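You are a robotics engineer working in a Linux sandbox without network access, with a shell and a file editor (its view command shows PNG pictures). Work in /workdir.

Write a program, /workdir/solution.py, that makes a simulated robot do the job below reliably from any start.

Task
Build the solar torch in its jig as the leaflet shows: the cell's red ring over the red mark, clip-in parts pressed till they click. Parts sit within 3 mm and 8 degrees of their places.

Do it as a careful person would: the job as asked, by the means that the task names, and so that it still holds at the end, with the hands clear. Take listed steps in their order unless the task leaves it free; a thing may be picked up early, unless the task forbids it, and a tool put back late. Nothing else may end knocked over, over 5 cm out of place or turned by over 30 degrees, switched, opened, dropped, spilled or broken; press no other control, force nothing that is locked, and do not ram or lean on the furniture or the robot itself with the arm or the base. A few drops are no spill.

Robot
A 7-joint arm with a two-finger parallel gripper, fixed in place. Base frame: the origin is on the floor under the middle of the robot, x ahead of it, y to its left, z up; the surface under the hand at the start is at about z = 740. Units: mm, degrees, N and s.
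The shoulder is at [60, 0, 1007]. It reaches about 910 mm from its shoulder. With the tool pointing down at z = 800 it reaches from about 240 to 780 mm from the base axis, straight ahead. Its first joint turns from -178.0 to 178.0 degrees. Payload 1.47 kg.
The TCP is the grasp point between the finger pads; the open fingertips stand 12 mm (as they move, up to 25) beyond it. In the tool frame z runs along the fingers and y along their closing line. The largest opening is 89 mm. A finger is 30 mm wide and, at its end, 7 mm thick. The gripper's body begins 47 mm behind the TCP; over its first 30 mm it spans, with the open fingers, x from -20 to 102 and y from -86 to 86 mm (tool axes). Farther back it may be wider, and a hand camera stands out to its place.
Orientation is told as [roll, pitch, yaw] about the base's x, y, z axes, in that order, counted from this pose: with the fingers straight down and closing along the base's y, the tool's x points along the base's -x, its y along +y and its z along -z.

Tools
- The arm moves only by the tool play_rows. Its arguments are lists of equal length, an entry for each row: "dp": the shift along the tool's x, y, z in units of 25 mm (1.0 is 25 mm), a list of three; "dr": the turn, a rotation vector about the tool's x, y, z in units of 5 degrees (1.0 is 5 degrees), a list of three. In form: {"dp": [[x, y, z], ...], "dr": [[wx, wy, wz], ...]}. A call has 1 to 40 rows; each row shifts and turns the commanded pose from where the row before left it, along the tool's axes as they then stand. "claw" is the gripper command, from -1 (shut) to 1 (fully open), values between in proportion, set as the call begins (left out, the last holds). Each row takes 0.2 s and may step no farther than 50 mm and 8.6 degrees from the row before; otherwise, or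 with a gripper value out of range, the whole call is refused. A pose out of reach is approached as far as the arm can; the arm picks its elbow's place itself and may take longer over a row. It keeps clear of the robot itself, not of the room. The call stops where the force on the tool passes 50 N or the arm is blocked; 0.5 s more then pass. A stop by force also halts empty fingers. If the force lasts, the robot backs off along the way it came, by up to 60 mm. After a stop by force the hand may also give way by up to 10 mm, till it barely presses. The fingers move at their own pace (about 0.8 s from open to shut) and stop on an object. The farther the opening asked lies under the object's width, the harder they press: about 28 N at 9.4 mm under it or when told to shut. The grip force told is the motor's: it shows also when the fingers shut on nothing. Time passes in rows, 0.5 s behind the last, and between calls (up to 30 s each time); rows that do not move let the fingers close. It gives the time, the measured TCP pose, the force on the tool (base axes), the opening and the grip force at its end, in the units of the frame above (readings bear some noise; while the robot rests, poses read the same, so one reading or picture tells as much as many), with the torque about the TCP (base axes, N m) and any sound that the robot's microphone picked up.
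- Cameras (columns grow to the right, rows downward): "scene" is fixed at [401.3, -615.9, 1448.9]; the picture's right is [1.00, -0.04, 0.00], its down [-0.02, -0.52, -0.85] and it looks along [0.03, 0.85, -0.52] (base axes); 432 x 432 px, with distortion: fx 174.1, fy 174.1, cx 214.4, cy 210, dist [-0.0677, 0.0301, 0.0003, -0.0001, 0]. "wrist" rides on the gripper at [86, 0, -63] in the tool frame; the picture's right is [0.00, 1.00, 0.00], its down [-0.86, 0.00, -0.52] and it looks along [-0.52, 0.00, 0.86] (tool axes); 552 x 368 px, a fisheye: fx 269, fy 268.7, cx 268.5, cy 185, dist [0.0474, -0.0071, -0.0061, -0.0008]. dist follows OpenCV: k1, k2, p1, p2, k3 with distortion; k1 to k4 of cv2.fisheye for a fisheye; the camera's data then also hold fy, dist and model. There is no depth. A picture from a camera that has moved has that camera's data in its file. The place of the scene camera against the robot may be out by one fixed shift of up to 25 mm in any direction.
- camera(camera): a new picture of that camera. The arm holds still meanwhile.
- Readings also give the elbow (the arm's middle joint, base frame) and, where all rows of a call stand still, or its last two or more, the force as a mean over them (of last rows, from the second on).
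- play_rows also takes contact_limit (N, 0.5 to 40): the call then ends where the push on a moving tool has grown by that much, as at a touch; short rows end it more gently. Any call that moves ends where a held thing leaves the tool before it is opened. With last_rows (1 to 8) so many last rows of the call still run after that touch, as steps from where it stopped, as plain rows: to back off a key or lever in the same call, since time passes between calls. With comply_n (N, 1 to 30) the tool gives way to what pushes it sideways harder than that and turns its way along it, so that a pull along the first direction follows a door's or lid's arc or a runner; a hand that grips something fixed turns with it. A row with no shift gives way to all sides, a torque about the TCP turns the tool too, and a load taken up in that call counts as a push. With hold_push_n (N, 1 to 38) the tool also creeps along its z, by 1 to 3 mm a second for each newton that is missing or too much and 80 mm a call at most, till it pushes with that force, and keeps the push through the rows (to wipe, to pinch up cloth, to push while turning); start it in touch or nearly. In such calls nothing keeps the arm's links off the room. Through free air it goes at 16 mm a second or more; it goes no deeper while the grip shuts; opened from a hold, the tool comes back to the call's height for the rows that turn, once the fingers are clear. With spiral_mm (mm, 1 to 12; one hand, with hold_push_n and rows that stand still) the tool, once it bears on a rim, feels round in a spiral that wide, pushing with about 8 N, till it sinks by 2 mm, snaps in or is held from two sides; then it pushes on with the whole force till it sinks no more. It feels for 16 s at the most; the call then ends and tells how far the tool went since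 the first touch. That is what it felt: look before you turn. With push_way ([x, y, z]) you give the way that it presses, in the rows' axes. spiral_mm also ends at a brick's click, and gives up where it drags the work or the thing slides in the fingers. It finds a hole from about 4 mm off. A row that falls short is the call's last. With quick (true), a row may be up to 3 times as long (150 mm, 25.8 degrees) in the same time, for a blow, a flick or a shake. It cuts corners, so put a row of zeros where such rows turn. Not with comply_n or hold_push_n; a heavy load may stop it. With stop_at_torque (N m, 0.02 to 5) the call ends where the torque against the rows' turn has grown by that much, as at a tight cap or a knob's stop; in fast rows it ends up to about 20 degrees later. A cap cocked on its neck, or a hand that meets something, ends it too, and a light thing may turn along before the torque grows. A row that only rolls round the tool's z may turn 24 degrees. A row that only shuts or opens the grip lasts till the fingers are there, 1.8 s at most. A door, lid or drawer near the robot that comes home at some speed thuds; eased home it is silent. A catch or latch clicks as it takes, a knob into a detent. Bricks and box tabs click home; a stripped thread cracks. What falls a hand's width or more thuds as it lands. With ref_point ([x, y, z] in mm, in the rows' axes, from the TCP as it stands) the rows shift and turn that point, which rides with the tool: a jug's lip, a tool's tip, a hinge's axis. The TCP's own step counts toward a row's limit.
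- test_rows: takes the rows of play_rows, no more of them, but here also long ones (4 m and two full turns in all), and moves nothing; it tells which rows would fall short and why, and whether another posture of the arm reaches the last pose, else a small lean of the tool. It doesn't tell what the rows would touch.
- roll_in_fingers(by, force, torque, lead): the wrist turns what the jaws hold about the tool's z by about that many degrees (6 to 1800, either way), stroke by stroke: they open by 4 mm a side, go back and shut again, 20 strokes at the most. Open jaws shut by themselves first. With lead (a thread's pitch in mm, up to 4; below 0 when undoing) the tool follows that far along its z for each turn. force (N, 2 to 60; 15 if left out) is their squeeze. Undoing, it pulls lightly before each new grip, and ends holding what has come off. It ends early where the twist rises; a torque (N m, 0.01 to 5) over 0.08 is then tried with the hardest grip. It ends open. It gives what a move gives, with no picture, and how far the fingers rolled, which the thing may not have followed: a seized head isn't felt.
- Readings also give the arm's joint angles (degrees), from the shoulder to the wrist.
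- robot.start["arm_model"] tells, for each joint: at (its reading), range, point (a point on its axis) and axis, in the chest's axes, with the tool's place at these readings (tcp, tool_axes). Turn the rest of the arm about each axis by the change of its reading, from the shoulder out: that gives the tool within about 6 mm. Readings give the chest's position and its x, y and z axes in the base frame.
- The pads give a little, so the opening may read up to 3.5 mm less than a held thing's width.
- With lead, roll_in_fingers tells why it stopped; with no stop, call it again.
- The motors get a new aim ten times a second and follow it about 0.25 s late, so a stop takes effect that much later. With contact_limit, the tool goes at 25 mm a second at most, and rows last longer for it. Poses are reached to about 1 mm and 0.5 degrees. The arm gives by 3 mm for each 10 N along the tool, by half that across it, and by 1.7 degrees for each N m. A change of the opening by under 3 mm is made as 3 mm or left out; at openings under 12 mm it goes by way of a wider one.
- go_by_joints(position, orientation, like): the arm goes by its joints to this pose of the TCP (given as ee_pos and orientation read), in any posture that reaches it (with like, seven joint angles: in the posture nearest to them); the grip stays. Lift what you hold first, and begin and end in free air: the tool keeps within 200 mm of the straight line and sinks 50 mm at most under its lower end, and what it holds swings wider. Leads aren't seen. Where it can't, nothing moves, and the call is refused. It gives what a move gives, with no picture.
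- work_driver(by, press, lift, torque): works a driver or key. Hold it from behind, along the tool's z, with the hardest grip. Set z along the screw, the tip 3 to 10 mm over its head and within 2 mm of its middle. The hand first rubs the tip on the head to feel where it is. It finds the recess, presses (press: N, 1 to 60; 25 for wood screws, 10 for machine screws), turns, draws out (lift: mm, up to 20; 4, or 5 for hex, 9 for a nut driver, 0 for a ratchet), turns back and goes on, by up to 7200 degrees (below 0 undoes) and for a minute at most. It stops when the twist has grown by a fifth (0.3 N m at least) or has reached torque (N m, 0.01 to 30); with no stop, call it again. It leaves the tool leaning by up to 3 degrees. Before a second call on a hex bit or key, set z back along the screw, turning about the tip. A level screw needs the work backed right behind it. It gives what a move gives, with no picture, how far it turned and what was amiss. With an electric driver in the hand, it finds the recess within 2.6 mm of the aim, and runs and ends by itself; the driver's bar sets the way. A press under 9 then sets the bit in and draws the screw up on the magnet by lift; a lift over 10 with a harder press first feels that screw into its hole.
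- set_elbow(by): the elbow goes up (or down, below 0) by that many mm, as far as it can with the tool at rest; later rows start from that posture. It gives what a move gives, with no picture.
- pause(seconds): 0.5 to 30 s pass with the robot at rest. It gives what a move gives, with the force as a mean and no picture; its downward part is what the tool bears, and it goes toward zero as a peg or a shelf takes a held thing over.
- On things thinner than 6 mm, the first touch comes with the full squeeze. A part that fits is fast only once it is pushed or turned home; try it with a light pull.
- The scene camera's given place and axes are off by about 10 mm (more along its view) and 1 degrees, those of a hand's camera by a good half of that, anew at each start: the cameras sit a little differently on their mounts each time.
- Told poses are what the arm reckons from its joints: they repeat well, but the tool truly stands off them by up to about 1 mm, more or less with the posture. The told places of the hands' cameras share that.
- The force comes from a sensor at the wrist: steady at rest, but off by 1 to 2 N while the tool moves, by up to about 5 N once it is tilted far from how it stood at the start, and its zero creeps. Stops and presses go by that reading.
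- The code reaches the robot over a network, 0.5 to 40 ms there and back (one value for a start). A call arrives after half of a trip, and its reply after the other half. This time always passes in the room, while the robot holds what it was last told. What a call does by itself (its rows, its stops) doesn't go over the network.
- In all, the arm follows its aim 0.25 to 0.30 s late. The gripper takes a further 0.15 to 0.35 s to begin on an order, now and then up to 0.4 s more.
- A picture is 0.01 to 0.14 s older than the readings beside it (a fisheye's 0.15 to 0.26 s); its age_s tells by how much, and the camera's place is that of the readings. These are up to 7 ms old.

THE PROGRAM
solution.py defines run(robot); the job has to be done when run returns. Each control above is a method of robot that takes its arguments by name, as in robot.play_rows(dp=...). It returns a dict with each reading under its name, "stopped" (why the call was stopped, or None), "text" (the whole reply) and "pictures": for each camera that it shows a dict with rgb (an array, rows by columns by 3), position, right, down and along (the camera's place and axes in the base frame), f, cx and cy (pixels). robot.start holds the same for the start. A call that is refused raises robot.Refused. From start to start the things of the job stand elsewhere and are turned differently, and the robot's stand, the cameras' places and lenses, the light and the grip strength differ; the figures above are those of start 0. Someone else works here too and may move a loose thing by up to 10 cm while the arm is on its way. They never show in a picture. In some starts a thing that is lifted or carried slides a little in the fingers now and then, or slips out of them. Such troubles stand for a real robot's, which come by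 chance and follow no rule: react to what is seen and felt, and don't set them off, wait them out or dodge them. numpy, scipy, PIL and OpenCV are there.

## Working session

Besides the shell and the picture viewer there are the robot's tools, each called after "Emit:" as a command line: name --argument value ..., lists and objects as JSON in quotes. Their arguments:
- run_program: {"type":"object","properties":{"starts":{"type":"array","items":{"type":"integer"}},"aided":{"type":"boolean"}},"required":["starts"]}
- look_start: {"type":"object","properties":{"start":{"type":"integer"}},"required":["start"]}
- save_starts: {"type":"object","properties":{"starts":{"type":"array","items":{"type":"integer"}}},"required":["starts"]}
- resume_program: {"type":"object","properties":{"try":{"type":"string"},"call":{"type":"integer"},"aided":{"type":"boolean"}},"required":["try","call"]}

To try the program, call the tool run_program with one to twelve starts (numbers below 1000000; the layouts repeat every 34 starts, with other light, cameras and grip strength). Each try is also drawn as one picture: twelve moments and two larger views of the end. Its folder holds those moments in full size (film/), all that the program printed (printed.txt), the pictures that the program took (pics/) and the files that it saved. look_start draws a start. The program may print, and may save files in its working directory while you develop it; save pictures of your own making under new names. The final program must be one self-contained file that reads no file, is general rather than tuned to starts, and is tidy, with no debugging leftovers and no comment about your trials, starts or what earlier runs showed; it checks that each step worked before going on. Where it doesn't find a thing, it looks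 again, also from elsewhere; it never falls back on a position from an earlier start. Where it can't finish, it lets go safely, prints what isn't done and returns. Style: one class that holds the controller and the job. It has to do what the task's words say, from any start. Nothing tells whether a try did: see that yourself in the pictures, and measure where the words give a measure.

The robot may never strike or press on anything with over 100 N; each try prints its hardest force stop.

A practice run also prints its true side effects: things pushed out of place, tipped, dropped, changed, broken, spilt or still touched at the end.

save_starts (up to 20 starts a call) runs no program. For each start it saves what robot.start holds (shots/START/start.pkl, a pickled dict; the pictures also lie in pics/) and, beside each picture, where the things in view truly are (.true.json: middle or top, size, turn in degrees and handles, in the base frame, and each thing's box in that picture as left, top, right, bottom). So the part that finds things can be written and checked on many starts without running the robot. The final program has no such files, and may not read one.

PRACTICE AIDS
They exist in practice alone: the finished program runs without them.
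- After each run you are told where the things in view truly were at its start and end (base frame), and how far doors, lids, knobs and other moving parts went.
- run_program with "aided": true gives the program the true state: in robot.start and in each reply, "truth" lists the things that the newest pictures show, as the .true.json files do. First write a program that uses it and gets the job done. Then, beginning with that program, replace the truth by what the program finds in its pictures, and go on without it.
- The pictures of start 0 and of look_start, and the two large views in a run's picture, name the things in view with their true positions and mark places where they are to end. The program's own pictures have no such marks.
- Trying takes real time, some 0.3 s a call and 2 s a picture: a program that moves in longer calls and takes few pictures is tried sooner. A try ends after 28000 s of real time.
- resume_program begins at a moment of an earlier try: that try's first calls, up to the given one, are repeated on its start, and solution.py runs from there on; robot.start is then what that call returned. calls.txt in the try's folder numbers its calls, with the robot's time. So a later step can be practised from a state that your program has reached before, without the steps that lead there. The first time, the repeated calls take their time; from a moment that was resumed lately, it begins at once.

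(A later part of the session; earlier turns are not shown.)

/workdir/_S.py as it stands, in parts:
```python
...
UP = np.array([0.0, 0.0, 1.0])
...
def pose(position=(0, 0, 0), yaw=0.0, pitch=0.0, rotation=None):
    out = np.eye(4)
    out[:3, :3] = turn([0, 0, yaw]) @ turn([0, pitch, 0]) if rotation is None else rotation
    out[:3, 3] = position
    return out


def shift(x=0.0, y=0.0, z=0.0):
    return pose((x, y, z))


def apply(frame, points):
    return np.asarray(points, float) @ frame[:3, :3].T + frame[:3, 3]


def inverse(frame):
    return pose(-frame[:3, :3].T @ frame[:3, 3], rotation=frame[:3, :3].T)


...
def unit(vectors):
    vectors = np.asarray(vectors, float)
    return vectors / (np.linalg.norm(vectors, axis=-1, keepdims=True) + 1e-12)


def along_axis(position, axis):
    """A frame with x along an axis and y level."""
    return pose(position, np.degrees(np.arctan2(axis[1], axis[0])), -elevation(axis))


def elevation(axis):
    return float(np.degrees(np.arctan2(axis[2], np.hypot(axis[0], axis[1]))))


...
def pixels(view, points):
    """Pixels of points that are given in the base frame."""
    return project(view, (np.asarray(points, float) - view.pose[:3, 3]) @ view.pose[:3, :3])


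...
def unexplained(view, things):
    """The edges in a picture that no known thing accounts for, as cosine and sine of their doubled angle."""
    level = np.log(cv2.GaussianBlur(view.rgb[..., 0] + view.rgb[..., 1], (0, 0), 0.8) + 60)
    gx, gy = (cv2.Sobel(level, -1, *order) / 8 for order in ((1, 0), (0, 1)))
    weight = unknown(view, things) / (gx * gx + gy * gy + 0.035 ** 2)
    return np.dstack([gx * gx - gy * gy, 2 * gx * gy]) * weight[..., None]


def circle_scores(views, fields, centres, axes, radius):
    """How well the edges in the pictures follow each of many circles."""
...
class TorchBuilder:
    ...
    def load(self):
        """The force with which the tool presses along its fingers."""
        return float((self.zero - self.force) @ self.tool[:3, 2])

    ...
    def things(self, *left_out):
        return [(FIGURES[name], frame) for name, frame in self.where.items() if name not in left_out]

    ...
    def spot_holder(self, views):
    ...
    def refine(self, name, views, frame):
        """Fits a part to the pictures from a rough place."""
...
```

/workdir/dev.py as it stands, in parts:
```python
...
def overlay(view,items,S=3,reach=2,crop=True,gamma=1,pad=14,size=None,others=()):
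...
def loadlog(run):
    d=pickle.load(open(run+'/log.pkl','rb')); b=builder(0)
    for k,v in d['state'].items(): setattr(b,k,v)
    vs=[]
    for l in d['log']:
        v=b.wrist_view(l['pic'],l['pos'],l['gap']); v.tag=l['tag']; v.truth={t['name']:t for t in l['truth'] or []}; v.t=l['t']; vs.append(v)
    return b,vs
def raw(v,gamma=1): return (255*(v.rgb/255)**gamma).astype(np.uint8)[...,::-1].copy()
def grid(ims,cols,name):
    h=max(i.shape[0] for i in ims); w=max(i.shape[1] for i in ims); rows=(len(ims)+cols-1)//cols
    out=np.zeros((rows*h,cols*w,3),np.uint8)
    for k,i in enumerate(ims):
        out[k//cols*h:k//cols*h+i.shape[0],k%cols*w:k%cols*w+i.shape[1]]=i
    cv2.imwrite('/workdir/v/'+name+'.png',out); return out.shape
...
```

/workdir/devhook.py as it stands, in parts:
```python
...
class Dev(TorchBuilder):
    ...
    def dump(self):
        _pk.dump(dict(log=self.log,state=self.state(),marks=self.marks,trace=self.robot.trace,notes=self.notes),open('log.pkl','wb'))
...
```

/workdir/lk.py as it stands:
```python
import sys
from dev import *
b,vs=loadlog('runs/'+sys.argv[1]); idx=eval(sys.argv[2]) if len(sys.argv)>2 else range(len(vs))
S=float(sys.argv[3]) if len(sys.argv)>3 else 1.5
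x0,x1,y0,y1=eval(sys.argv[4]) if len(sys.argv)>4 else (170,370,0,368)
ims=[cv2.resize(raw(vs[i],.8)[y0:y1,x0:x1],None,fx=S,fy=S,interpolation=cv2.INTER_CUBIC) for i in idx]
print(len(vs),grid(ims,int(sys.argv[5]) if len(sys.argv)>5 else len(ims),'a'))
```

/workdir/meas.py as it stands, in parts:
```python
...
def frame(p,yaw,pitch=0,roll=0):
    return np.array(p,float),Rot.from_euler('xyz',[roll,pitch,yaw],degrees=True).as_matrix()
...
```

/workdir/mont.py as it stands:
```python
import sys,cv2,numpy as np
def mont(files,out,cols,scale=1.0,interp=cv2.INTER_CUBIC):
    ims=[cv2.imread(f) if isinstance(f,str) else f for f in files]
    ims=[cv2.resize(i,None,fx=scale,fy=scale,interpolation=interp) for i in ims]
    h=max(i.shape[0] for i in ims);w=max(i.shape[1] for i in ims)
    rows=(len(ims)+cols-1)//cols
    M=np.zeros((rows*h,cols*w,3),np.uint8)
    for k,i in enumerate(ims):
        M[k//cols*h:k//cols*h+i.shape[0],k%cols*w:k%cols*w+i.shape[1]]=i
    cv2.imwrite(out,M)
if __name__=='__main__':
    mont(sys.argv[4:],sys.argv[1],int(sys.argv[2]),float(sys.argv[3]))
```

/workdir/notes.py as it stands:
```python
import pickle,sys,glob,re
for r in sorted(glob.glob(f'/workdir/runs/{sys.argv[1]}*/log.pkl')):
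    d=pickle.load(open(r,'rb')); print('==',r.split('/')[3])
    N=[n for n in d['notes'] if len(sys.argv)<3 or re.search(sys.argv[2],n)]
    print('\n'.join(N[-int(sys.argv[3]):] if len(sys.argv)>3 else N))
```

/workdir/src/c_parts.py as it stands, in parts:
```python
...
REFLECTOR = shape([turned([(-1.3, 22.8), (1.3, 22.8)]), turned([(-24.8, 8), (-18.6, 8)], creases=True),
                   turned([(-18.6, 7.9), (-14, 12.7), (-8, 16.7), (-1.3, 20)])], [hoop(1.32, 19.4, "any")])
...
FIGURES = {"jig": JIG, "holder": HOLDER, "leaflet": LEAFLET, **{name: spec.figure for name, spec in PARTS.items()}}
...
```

View /workdir/runs/028_start8/film.png

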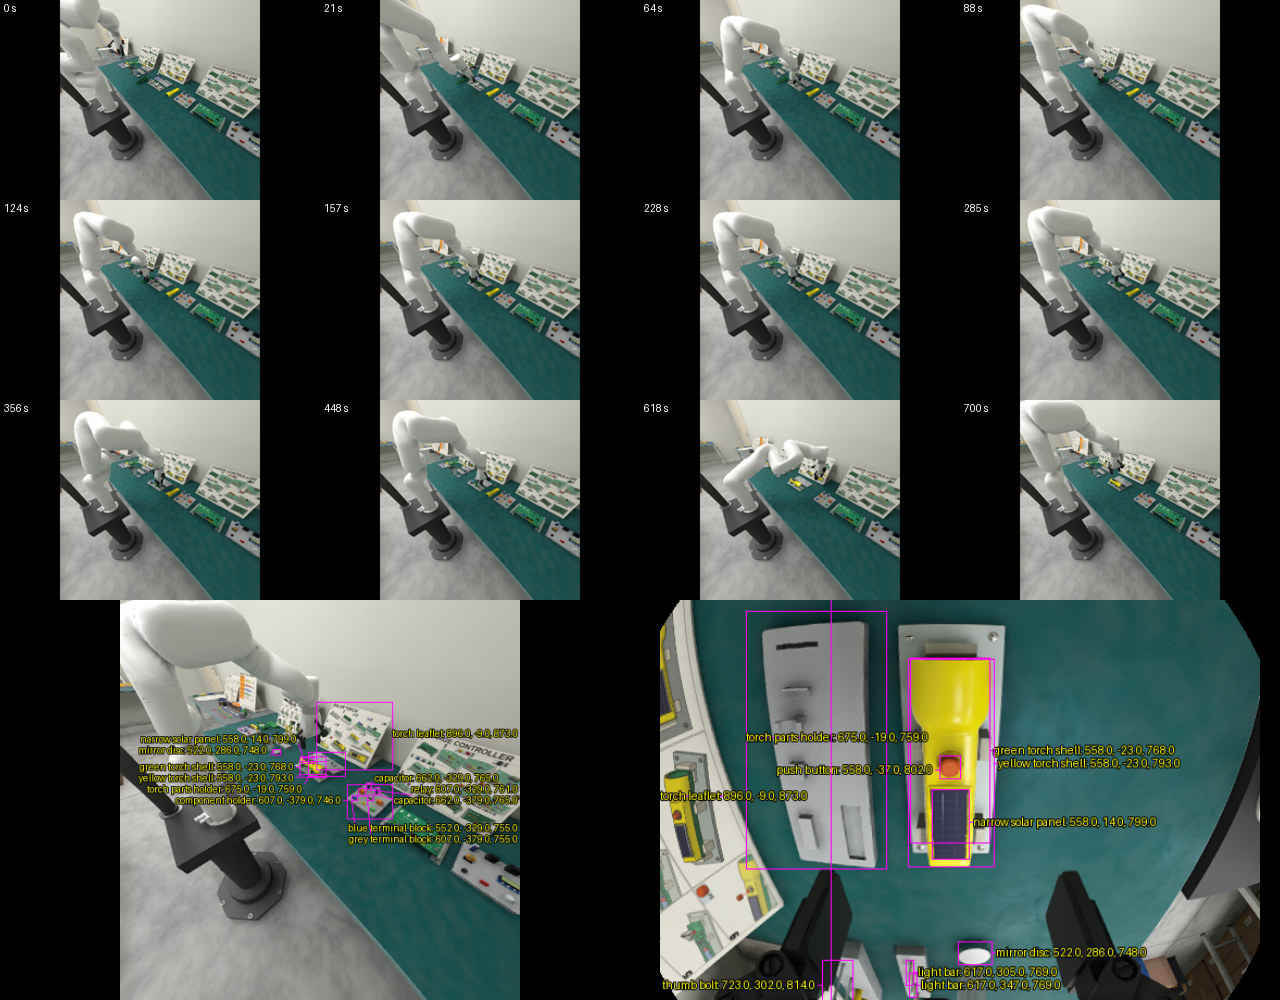

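```bash
cd /workdir; cat tr.py; python3 tr.py 028_start6 322 331; python3 notes.py 028_start6 | grep -A3 '^319 grip'; python3 - <<'E'
import pickle,glob,numpy as np
for r in sorted(glob.glob('runs/028*/log.pkl')):
    d=pickle.load(open(r,'rb')); T=[t for t in d['trace'] if 'elbow' in t[3]]
    e=np.array([t[3]['elbow'] for t in T]); k=e[:,2].argmin()
    J=np.array([t[3]['joint angles'] for t in T])
    print(r[5:17],'min elbow',e[k],T[k][0],'jmin',J.min(0),'jmax',J.max(0), 'maxF',max(np.linalg.norm(t[3]['force']) for t in T).round(1))
E
```

```text
import pickle,sys
d=pickle.load(open(f'/workdir/runs/{sys.argv[1]}/log.pkl','rb'))
a,b=(int(sys.argv[2]),int(sys.argv[3])) if len(sys.argv)>3 else (d['trace'][-int(sys.argv[2])][0],9999)
for n,k,kw,r in d['trace']:
    if a<=n<=b and 'ee_pos' in r: print(n,k[:4],{a:round(b,2) if isinstance(b,float) else b for a,b in kw.items()},r['ee_pos'],r['orientation'],r.get('mean force',r['force']),r['finger_gap'],r['finger_force'],(r['stopped'] or '')[:70],r.get('heard') or '')
print([(i,l['n'],l['tag'].split('/')[0]) for i,l in enumerate(d['log']) if a-30<=l['n']<=b])
322 play {} [642.0, -188.6, 813.7] [0.1, -0.1, 164.8] [0.64, 0.34, -0.09] 24.8 0.0  
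324 play {'contact_limit': 3.0} [642.5, -188.7, 774.9] [0.1, 0.0, 165.3] [0.51, 0.38, 0.08] 24.8 0.0  
325 play {} [641.8, -188.3, 775.2] [-0.3, 0.2, 164.7] [0.49, 0.27, -0.12] 24.8 0.1  
326 play {'contact_limit': 3.0} [641.7, -188.6, 769.0] [0.1, 0.0, 164.7] [0.6, 0.28, -0.03] 24.8 0.1  
327 play {'claw': -0.8} [641.7, -188.5, 769.0] [0.1, 0.0, 164.7] [0.52, 0.3, 0.04] 10.0 0.0  
328 play {} [641.7, -188.5, 769.0] [0.1, 0.0, 164.7] [0.49, 0.31, 0.06] 10.0 0.1  
329 play {'claw': -0.44} [641.7, -188.5, 769.0] [0.1, 0.0, 164.7] [0.5, 0.33, 0.04] 24.8 0.0  
330 play {} [641.7, -188.3, 859.4] [0.1, 0.0, 164.7] [0.56, 0.26, -0.05] 24.8 0.0  
331 play {'claw': 1.0} [641.7, -188.3, 859.3] [0.1, 0.0, 164.7] [0.57, 0.3, -0.18] 88.7 0.0  
[(53, 315, 'view_of'), (54, 317, 'view_of'), (55, 319, 'view_of'), (56, 323, 'pick')]
319 grip push button 3.6 (True, 13, 25, (164.91423382266083, array([ 0., -0.,  0.])))
323 last look (-0.2 -0.1 0.0 y-0.0 p-0.0 r0.0) 1.0
329 !! Miss the fingers did not get hold of the push button
339 found push button 0.86
028_start3/l min elbow [ 193.  -230.1 1141.1] 313 jmin [-123.9  -22.   -67.4   62.6  -49.     4.9 -175.7] jmax [ -1.4  54.5  33.4 147.2  72.5  71.5 145.8] maxF 32.4
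028_start4/l min elbow [ 347.9  -73.9 1028.1] 344 jmin [ -37.6  -14.4  -14.3   18.2  -46.2   -1.7 -135.1] jmax [ 21.1  75.8  36.6 153.8  25.7  88.1 169.4] maxF 27.7
028_start5/l min elbow [ 341.   90. 1044.] 166 jmin [ -57.4  -14.5    4.4   20.9  -46.9    2.  -152.7] jmax [ 16.2  78.3  66.2 151.1   8.3 101.3 168.8] maxF 31.8
028_start6/l min elbow [ 302.1 -112.  1138.9] 202 jmin [ -52.3  -14.1   -5.5   60.7  -49.1   -1.6 -131. ] jmax [ 11.7  54.7  44.6 153.9  24.9  70.  172.9] maxF 34.1
028_start7/l min elbow [ 343.1  -13.  1098. ] 328 jmin [ -35.   -13.6  -24.    45.3  -51.2    6.6 -169.1] jmax [ 38.9  62.2  37.5 145.4  21.2  76.3 149. ] maxF 28.0
028_start8/l min elbow [ 352.1  -24.9 1061.1] 176 jmin [ -57.6  -14.4   -3.    30.9  -33.9   -1.5 -132.7] jmax [ 12.9  69.8  47.9 155.4  23.4  88.2 175.4] maxF 33.7
```

```bash
cd /workdir; python3 - <<'E'
from dev import *
b,vs=loadlog('runs/028_start6')
for i in range(53,63):
    t=vs[i].truth.get('push button'); print(i,vs[i].tag,vs[i].t,t and t['centre'])
E
python3 lk.py 028_start6 [55,56,57,58,59] 1.2 "(120,420,0,368)"
```

```text
53 view_of/look 597.5 [641.0, -189.0, 745.0]
54 view_of/look 600.1 [641.0, -189.0, 745.0]
55 view_of/look 606.4 [641.0, -189.0, 745.0]
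56 pick/look 614.6 [641.0, -189.0, 745.0]
57 view_of/look 634.9 [577.0, -196.0, 745.0]
58 view_of/look 641.1 [577.0, -196.0, 745.0]
59 view_of/look 643.2 [577.0, -196.0, 745.0]
60 view_of/look 649.5 [577.0, -196.0, 745.0]
61 pick/look 657.7 [577.0, -196.0, 745.0]
62 see_held/look 665.9 [577.0, -196.0, 746.0]
65 (442, 1800, 3)
```

View /workdir/v/a.png

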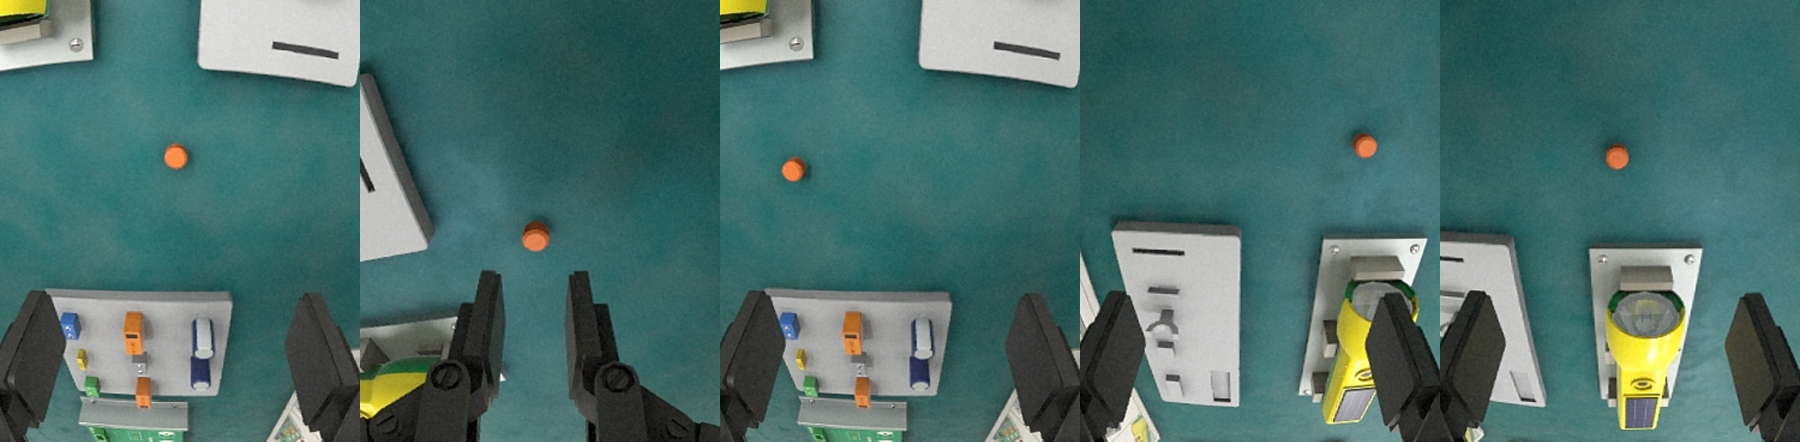

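```bash
cd /workdir; python3 - <<'E'
from dev import *
ims=[]
for run in ['011_start25','011_start9','011_start22','010_start0','011_start30','011_start26']:
    b,vs=loadlog('runs/'+run)
    t=[v.truth['reflector cup'] for v in vs[:12] if 'reflector cup' in v.truth][0]; c=np.array(t['centre'])
    V=[v for v in vs[12:] if 'refl' in v.tag]
    print(run,t,len(V))
    for v in (vs[9:12]+V[:4]):
        u=pixels(v,c).astype(int); im=cv2.copyMakeBorder(raw(v,.8),300,300,300,300,cv2.BORDER_CONSTANT)
        u=u.clip(-200,700)+300; r=30 if v in vs[9:12] else 50
        ims.append(cv2.resize(im[u[1]-r:u[1]+r,u[0]-r:u[0]+r],(220,220),interpolation=cv2.INTER_CUBIC))
    while len(ims)%7: ims.append(np.zeros((220,220,3),np.uint8))
print(grid(ims,7,'a'))
E
```

```text
011_start25 {'name': 'reflector cup', 'centre': [589.0, 209.0, 761.0], 'size': [27.0, 46.0, 46.0], 'yaw': 22.0, 'tilt': 99, 'foot_top_z': [732.0, 791.0]} 3Traceback (most recent call last):
  File "<stdin>", line 10, in <module>
ValueError: The truth value of an array with more than one element is ambiguous. Use a.any() or a.all()
```

View /workdir/v/a.png

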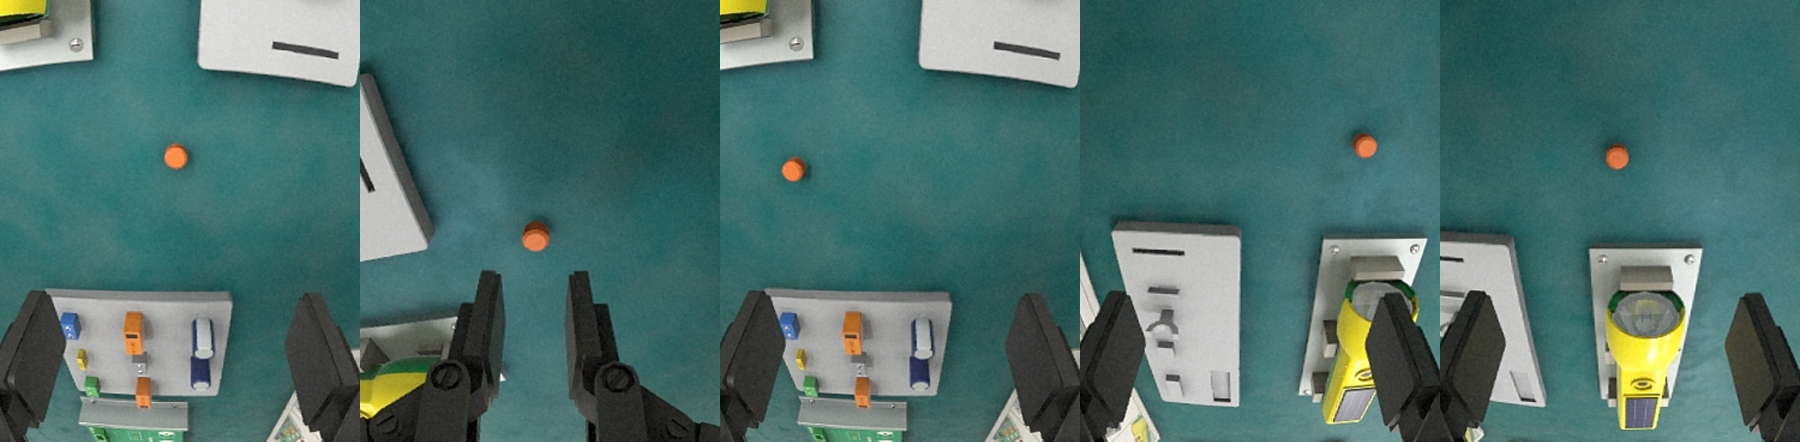

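```bash
cd /workdir; cat > t4.py <<'E'
from dev import *
ims=[]
for run in ['011_start25','011_start9','011_start22','010_start0','011_start30','011_start26']:
    b,vs=loadlog('runs/'+run)
    t=[v.truth['reflector cup'] for v in vs[:12] if 'reflector cup' in v.truth][0]; c=np.array(t['centre'])
    V=[v for v in vs[12:] if 'refl' in v.tag]
    print(run,t,len(V))
    for k,v in enumerate(vs[9:12]+V[:3]):
        u=pixels(v,c).astype(int); im=cv2.copyMakeBorder(raw(v,.8),300,300,300,300,cv2.BORDER_CONSTANT)
        u=u.clip(-200,600)+300; r=30 if k<3 else 50
        ims.append(cv2.resize(im[u[1]-r:u[1]+r,u[0]-r:u[0]+r],(220,220),interpolation=cv2.INTER_CUBIC))
    while len(ims)%6: ims.append(np.zeros((220,220,3),np.uint8))
print(grid(ims,6,'a'))
E
python3 t4.py
```

```text
011_start25 {'name': 'reflector cup', 'centre': [589.0, 209.0, 761.0], 'size': [27.0, 46.0, 46.0], 'yaw': 22.0, 'tilt': 99, 'foot_top_z': [732.0, 791.0]} 3
011_start9 {'name': 'reflector cup', 'centre': [604.0, 28.0, 760.0], 'size': [27.0, 46.0, 46.0], 'yaw': -180.0, 'tilt': 85, 'foot_top_z': [738.0, 782.0]} 3
011_start22 {'name': 'reflector cup', 'centre': [671.0, 84.0, 757.0], 'size': [27.0, 46.0, 46.0], 'yaw': 154.0, 'tilt': 99, 'foot_top_z': [738.0, 776.0]} 3
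010_start0 {'name': 'reflector cup', 'centre': [694.0, -26.0, 762.0], 'size': [27.0, 46.0, 46.0], 'yaw': -161.0, 'tilt': 27, 'foot_top_z': [731.0, 793.0]} 3
011_start30 {'name': 'reflector cup', 'centre': [552.0, 100.0, 761.0], 'size': [27.0, 46.0, 46.0], 'yaw': -87.0, 'tilt': 34, 'foot_top_z': [731.0, 791.0]} 3
011_start26 {'name': 'reflector cup', 'centre': [72.0, -463.0, 759.0], 'size': [27.0, 46.0, 46.0], 'yaw': 86.0, 'tilt': 17, 'foot_top_z': [731.0, 787.0]} 3
(1320, 1320, 3)
```

View /workdir/v/a.png

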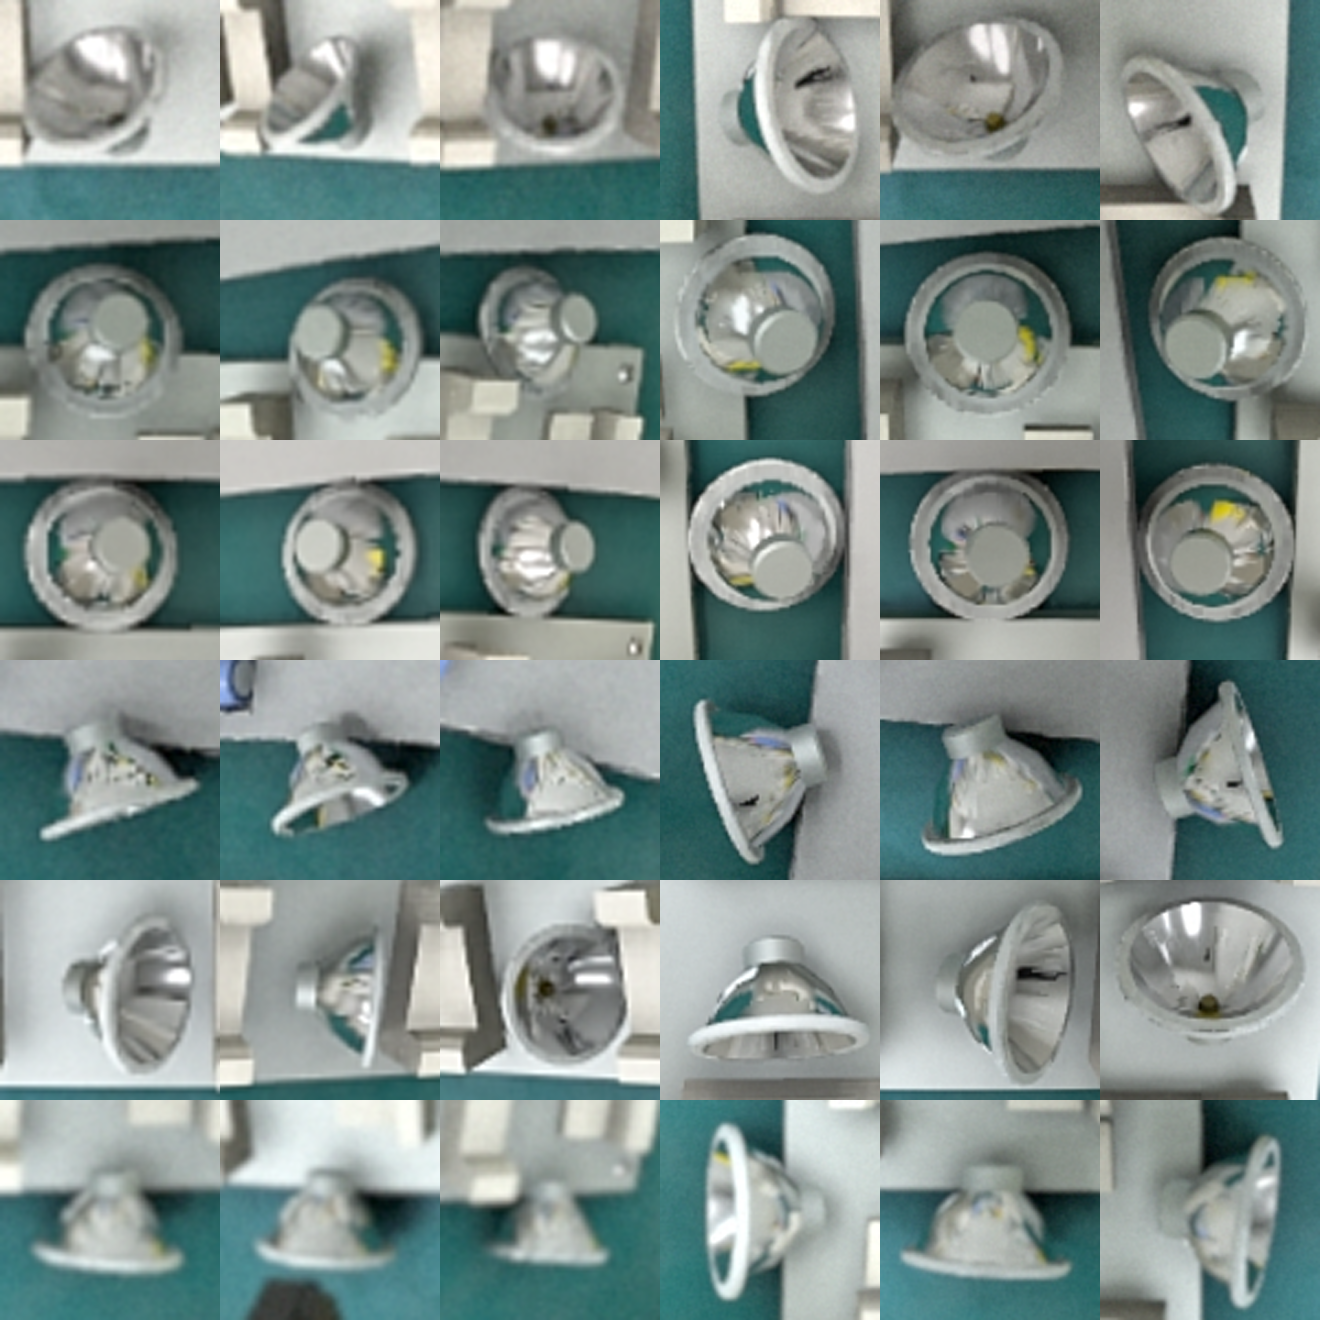

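```bash
cd /workdir; cat > t5.py <<'E'
from dev import *
from multiprocessing import Pool
def one(run):
    b,vs=loadlog(run); b.where={'jig':b.jig}; b.done=[]; b.taken=set(); b.leads={}
    b.spot_holder(vs[9:12])
    t=[v.truth['reflector cup'] for v in vs[:12] if 'reflector cup' in v.truth][0]; c=np.array(t['centre'])
    V=[v for v in vs[12:] if 'refl' in v.tag]
    fits=[b.refine('reflector',V,pose(c,t['yaw'],-el)@shift(12)) for el in range(-90,61,12)]
    fits=[b.refine('reflector',V,f.frame) for f in fits]
    f=max(fits,key=lambda f:f.score)
    ov=b.refine('reflector',vs[9:12],f.frame)
    print(run[5:],f'{f.score:.2f} err {np.linalg.norm(apply(f.frame,(-12,0,0))-c):.1f} el {elevation(f.frame[:3,0]):.0f} ov {ov.score:.2f}',apply(inverse(b.jig),c).round(),flush=True)
    plates=[(FIGURES[o],b.where[o]) for o in ('jig','holder')]
    return run,f.frame,[overlay(v,[(REFLECTOR,f.frame)],S=4,gamma=.8,size=(260,260),others=plates) for v in V]
runs=sorted(glob.glob('runs/01[01]_start*'))
cv2.setNumThreads(1)
with Pool(2) as p: R=p.map(one,runs)
pickle.dump({r:f for r,f,_ in R},open('refl_true.pkl','wb'))
grid([i for r,f,I in R if r.split('start')[1] in('25','9','22','0','30','5') for i in I],6,'a')
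E
time python3 t5.py
```

```text
010_start0 0.77 err 1.5 el 2 ov 0.79 [ 5. 87. 22.]
010_start33 0.85 err 1.1 el 32 ov 0.87 [149. 201.  13.]
011_start14 0.68 err 0.7 el 32 ov 0.74 [49. 11. 21.]
010_start1 0.88 err 0.9 el 32 ov 0.88 [151. 194.  13.]
011_start18 0.75 err 0.4 el 32 ov 0.69 [-27.  10.  21.]
011_start2 0.80 err 0.7 el 32 ov 0.76 [-28.  -4.  21.]
011_start19 0.85 err 0.4 el 32 ov 0.74 [228.   3.  13.]
011_start22 0.81 err 1.0 el -80 ov 0.80 [43. 63. 17.]
011_start25 0.75 err 0.8 el 32 ov 0.63 [-31. -18.  21.]
011_start27 0.72 err 1.1 el 1 ov 0.84 [120.  71.  22.]
011_start26 0.72 err 1.1 el 16 ov 0.66 [ 56. -43.  19.]
011_start3 0.80 err 0.7 el 32 ov 0.82 [-17. -59.  13.]
011_start30 0.72 err 1.7 el 32 ov 0.72 [-23.  -5.  21.]
011_start9 0.76 err 1.8 el -72 ov 0.51 [51. 47. 21.]
011_start5 0.84 err 2.5 el 32 ov 0.75 [-243.   78.   12.]
real	0m8.236s
user	0m14.924s
sys	0m0.395s
```

View /workdir/v/a.png

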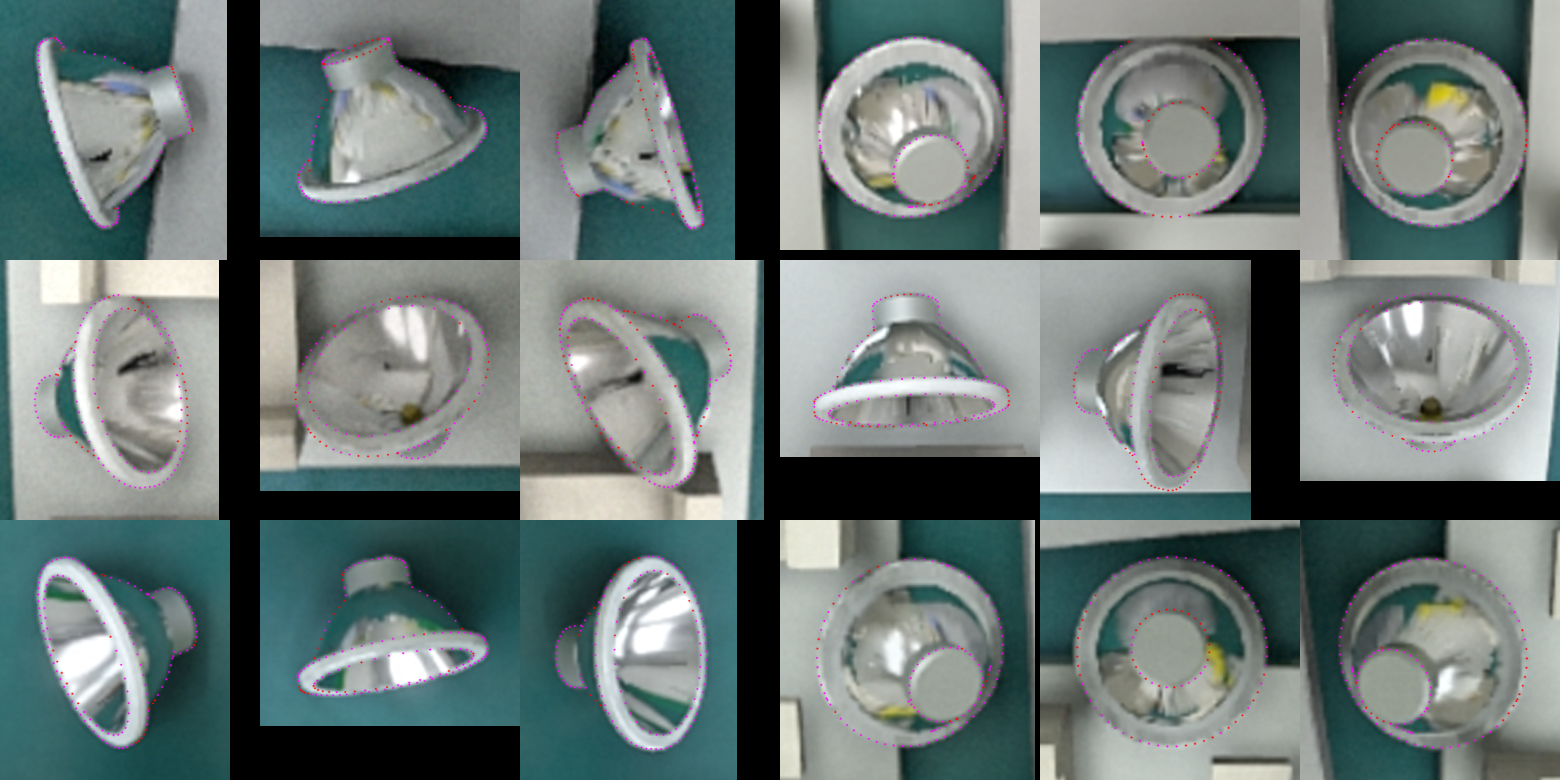

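```bash
cd /workdir; cat > t6.py <<'E'
from dev import *
from multiprocessing import Pool
import time
TR=pickle.load(open('refl_true.pkl','rb'))
def search2(views, fields, middle, seed, count=8):
    random = np.random.default_rng(seed)
    axes = unit(random.normal(size=(20000, 3)) * [1, 1, 1.2])
    axes = axes[axes[:, 2] < 0.8]
    level = np.hypot(axes[:, 0], axes[:, 1])
    rest = np.maximum(23 * level + 1.3*np.abs(axes[:,2]), 25 * axes[:, 2] + 8 * level)
    centres = middle + random.uniform((-22, -22, -1), (22, 22, 15), axes.shape) + rest[:, None] * UP + 8*axes*[1,1,0]
    for blur, spread, keep, cell in ((3.5, 2.5, 1000, 3), (2.5, 2.0, 600, 3), (2.0, 1.3, 400, 3), (1.5, 0.8, 200, 4),
                                     (1.0, 0.5, 100, 4), (1.0, 0, count, 6)):
        blurred = [cv2.GaussianBlur(field, (0, 0), blur) for field in fields]
        sc=sum(w*circle_scores(views, blurred, centres+x*axes, axes, r) for x,r,w in CIRC)
        order = np.argsort(-sc)
        niche = np.round(np.hstack([centres, 23 * axes]) / cell)[order]
        best = order[np.sort(np.unique(niche, axis=0, return_index=True)[1])[:keep]]
        jitter = np.tile(np.arange(12) > 0, len(best))[:, None] * spread
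        centres = np.repeat(centres[best], 12, 0) + jitter * random.normal(size=(len(jitter), 3))
        axes = unit(np.repeat(axes[best], 12, 0) + jitter / 23 * random.normal(size=(len(jitter), 3)))
    return [along_axis(centre, axis) for centre, axis in zip(centres[::12], axes[::12])]
def one(run):
    b,vs=loadlog(run); b.where={'jig':b.jig}; b.done=[]; b.taken=set(); b.leads={}
    b.spot_holder(vs[9:12]); T=TR[run]
    V=[v for v in vs[12:] if 'refl' in v.tag]; o=run[5:].ljust(12)
    for W in (vs[9:12],V):
        F=[unexplained(v,b.things()) for v in W]
        for seed in range(2):
            m=apply(T,(-8,0,0))+np.random.default_rng(seed).uniform(-9,9,3); m[2]=b.table
            t0=time.time(); G=search2(W,F,m,seed); t1=time.time()
            fits=[b.refine('reflector',W,g) for g in G]; k=np.argmax([f.score for f in fits]); f=b.refine('reflector',W,fits[k].frame)
            e=np.linalg.norm(apply(f.frame,[(0,0,0),(-25,0,0)])-apply(T,[(0,0,0),(-25,0,0)]),axis=1).max()
            o+=f' | {f.score:.2f} e{e:4.1f} k{k}'
    return o+f' {t1-t0:.1f}s'
CIRC=eval(sys.argv[1])
cv2.setNumThreads(1)
with Pool(2) as p: print('\n'.join(p.map(one,sorted(TR))))
E
time python3 t6.py "[(0,22.8,1),(1.3,19.4,.5),(-24.8,8,.5)]"
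```

```text
010_start0   | 0.79 e 0.7 k4 | 0.78 e 0.7 k5 | 0.77 e 0.1 k4 | 0.77 e 0.1 k3 0.7s
010_start1   | 0.87 e 1.3 k2 | 0.88 e 1.3 k1 | 0.88 e 0.0 k5 | 0.88 e 0.0 k1 0.8s
010_start33  | 0.86 e 0.4 k6 | 0.86 e 0.4 k2 | 0.85 e 0.0 k2 | 0.85 e 0.0 k5 0.7s
011_start14  | 0.36 e35.1 k1 | 0.61 e 7.4 k4 | 0.68 e 0.0 k0 | 0.67 e 0.0 k0 0.7s
011_start18  | 0.69 e 1.1 k2 | 0.69 e 1.1 k6 | 0.75 e 0.0 k0 | 0.75 e 0.0 k0 0.9s
011_start19  | 0.73 e 1.9 k4 | 0.74 e 1.9 k7 | 0.85 e 0.0 k5 | 0.85 e 0.0 k5 0.8s
011_start2   | 0.75 e 0.5 k2 | 0.75 e 0.5 k0 | 0.80 e 0.0 k0 | 0.80 e 0.0 k1 0.8s
011_start22  | 0.80 e 0.6 k5 | 0.81 e 0.6 k2 | 0.81 e 0.0 k1 | 0.79 e 0.1 k0 0.8s
011_start25  | 0.38 e17.4 k5 | 0.39 e17.9 k5 | 0.75 e 0.0 k3 | 0.75 e 0.0 k3 0.8s
011_start26  | 0.54 e 3.9 k7 | 0.56 e 8.5 k7 | 0.72 e 0.0 k1 | 0.72 e 0.0 k0 0.8s
011_start27  | 0.79 e 1.0 k4 | 0.84 e 0.6 k0 | 0.60 e 1.9 k5 | 0.66 e 0.9 k5 0.8s
011_start3   | 0.82 e 0.6 k6 | 0.82 e 0.6 k6 | 0.80 e 0.0 k4 | 0.80 e 0.0 k1 0.8s
011_start30  | 0.71 e 1.0 k1 | 0.71 e 1.0 k2 | 0.72 e 0.0 k1 | 0.73 e 0.0 k0 0.8s
011_start5   | 0.75 e 1.5 k6 | 0.79 e 1.8 k4 | 0.84 e 0.0 k2 | 0.84 e 0.0 k4 0.9s
011_start9   | 0.52 e 4.1 k4 | 0.51 e 4.0 k5 | 0.74 e 0.1 k1 | 0.75 e 0.1 k1 0.8s
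real	0m35.900s
user	1m0.173s
sys	0m6.960s
```

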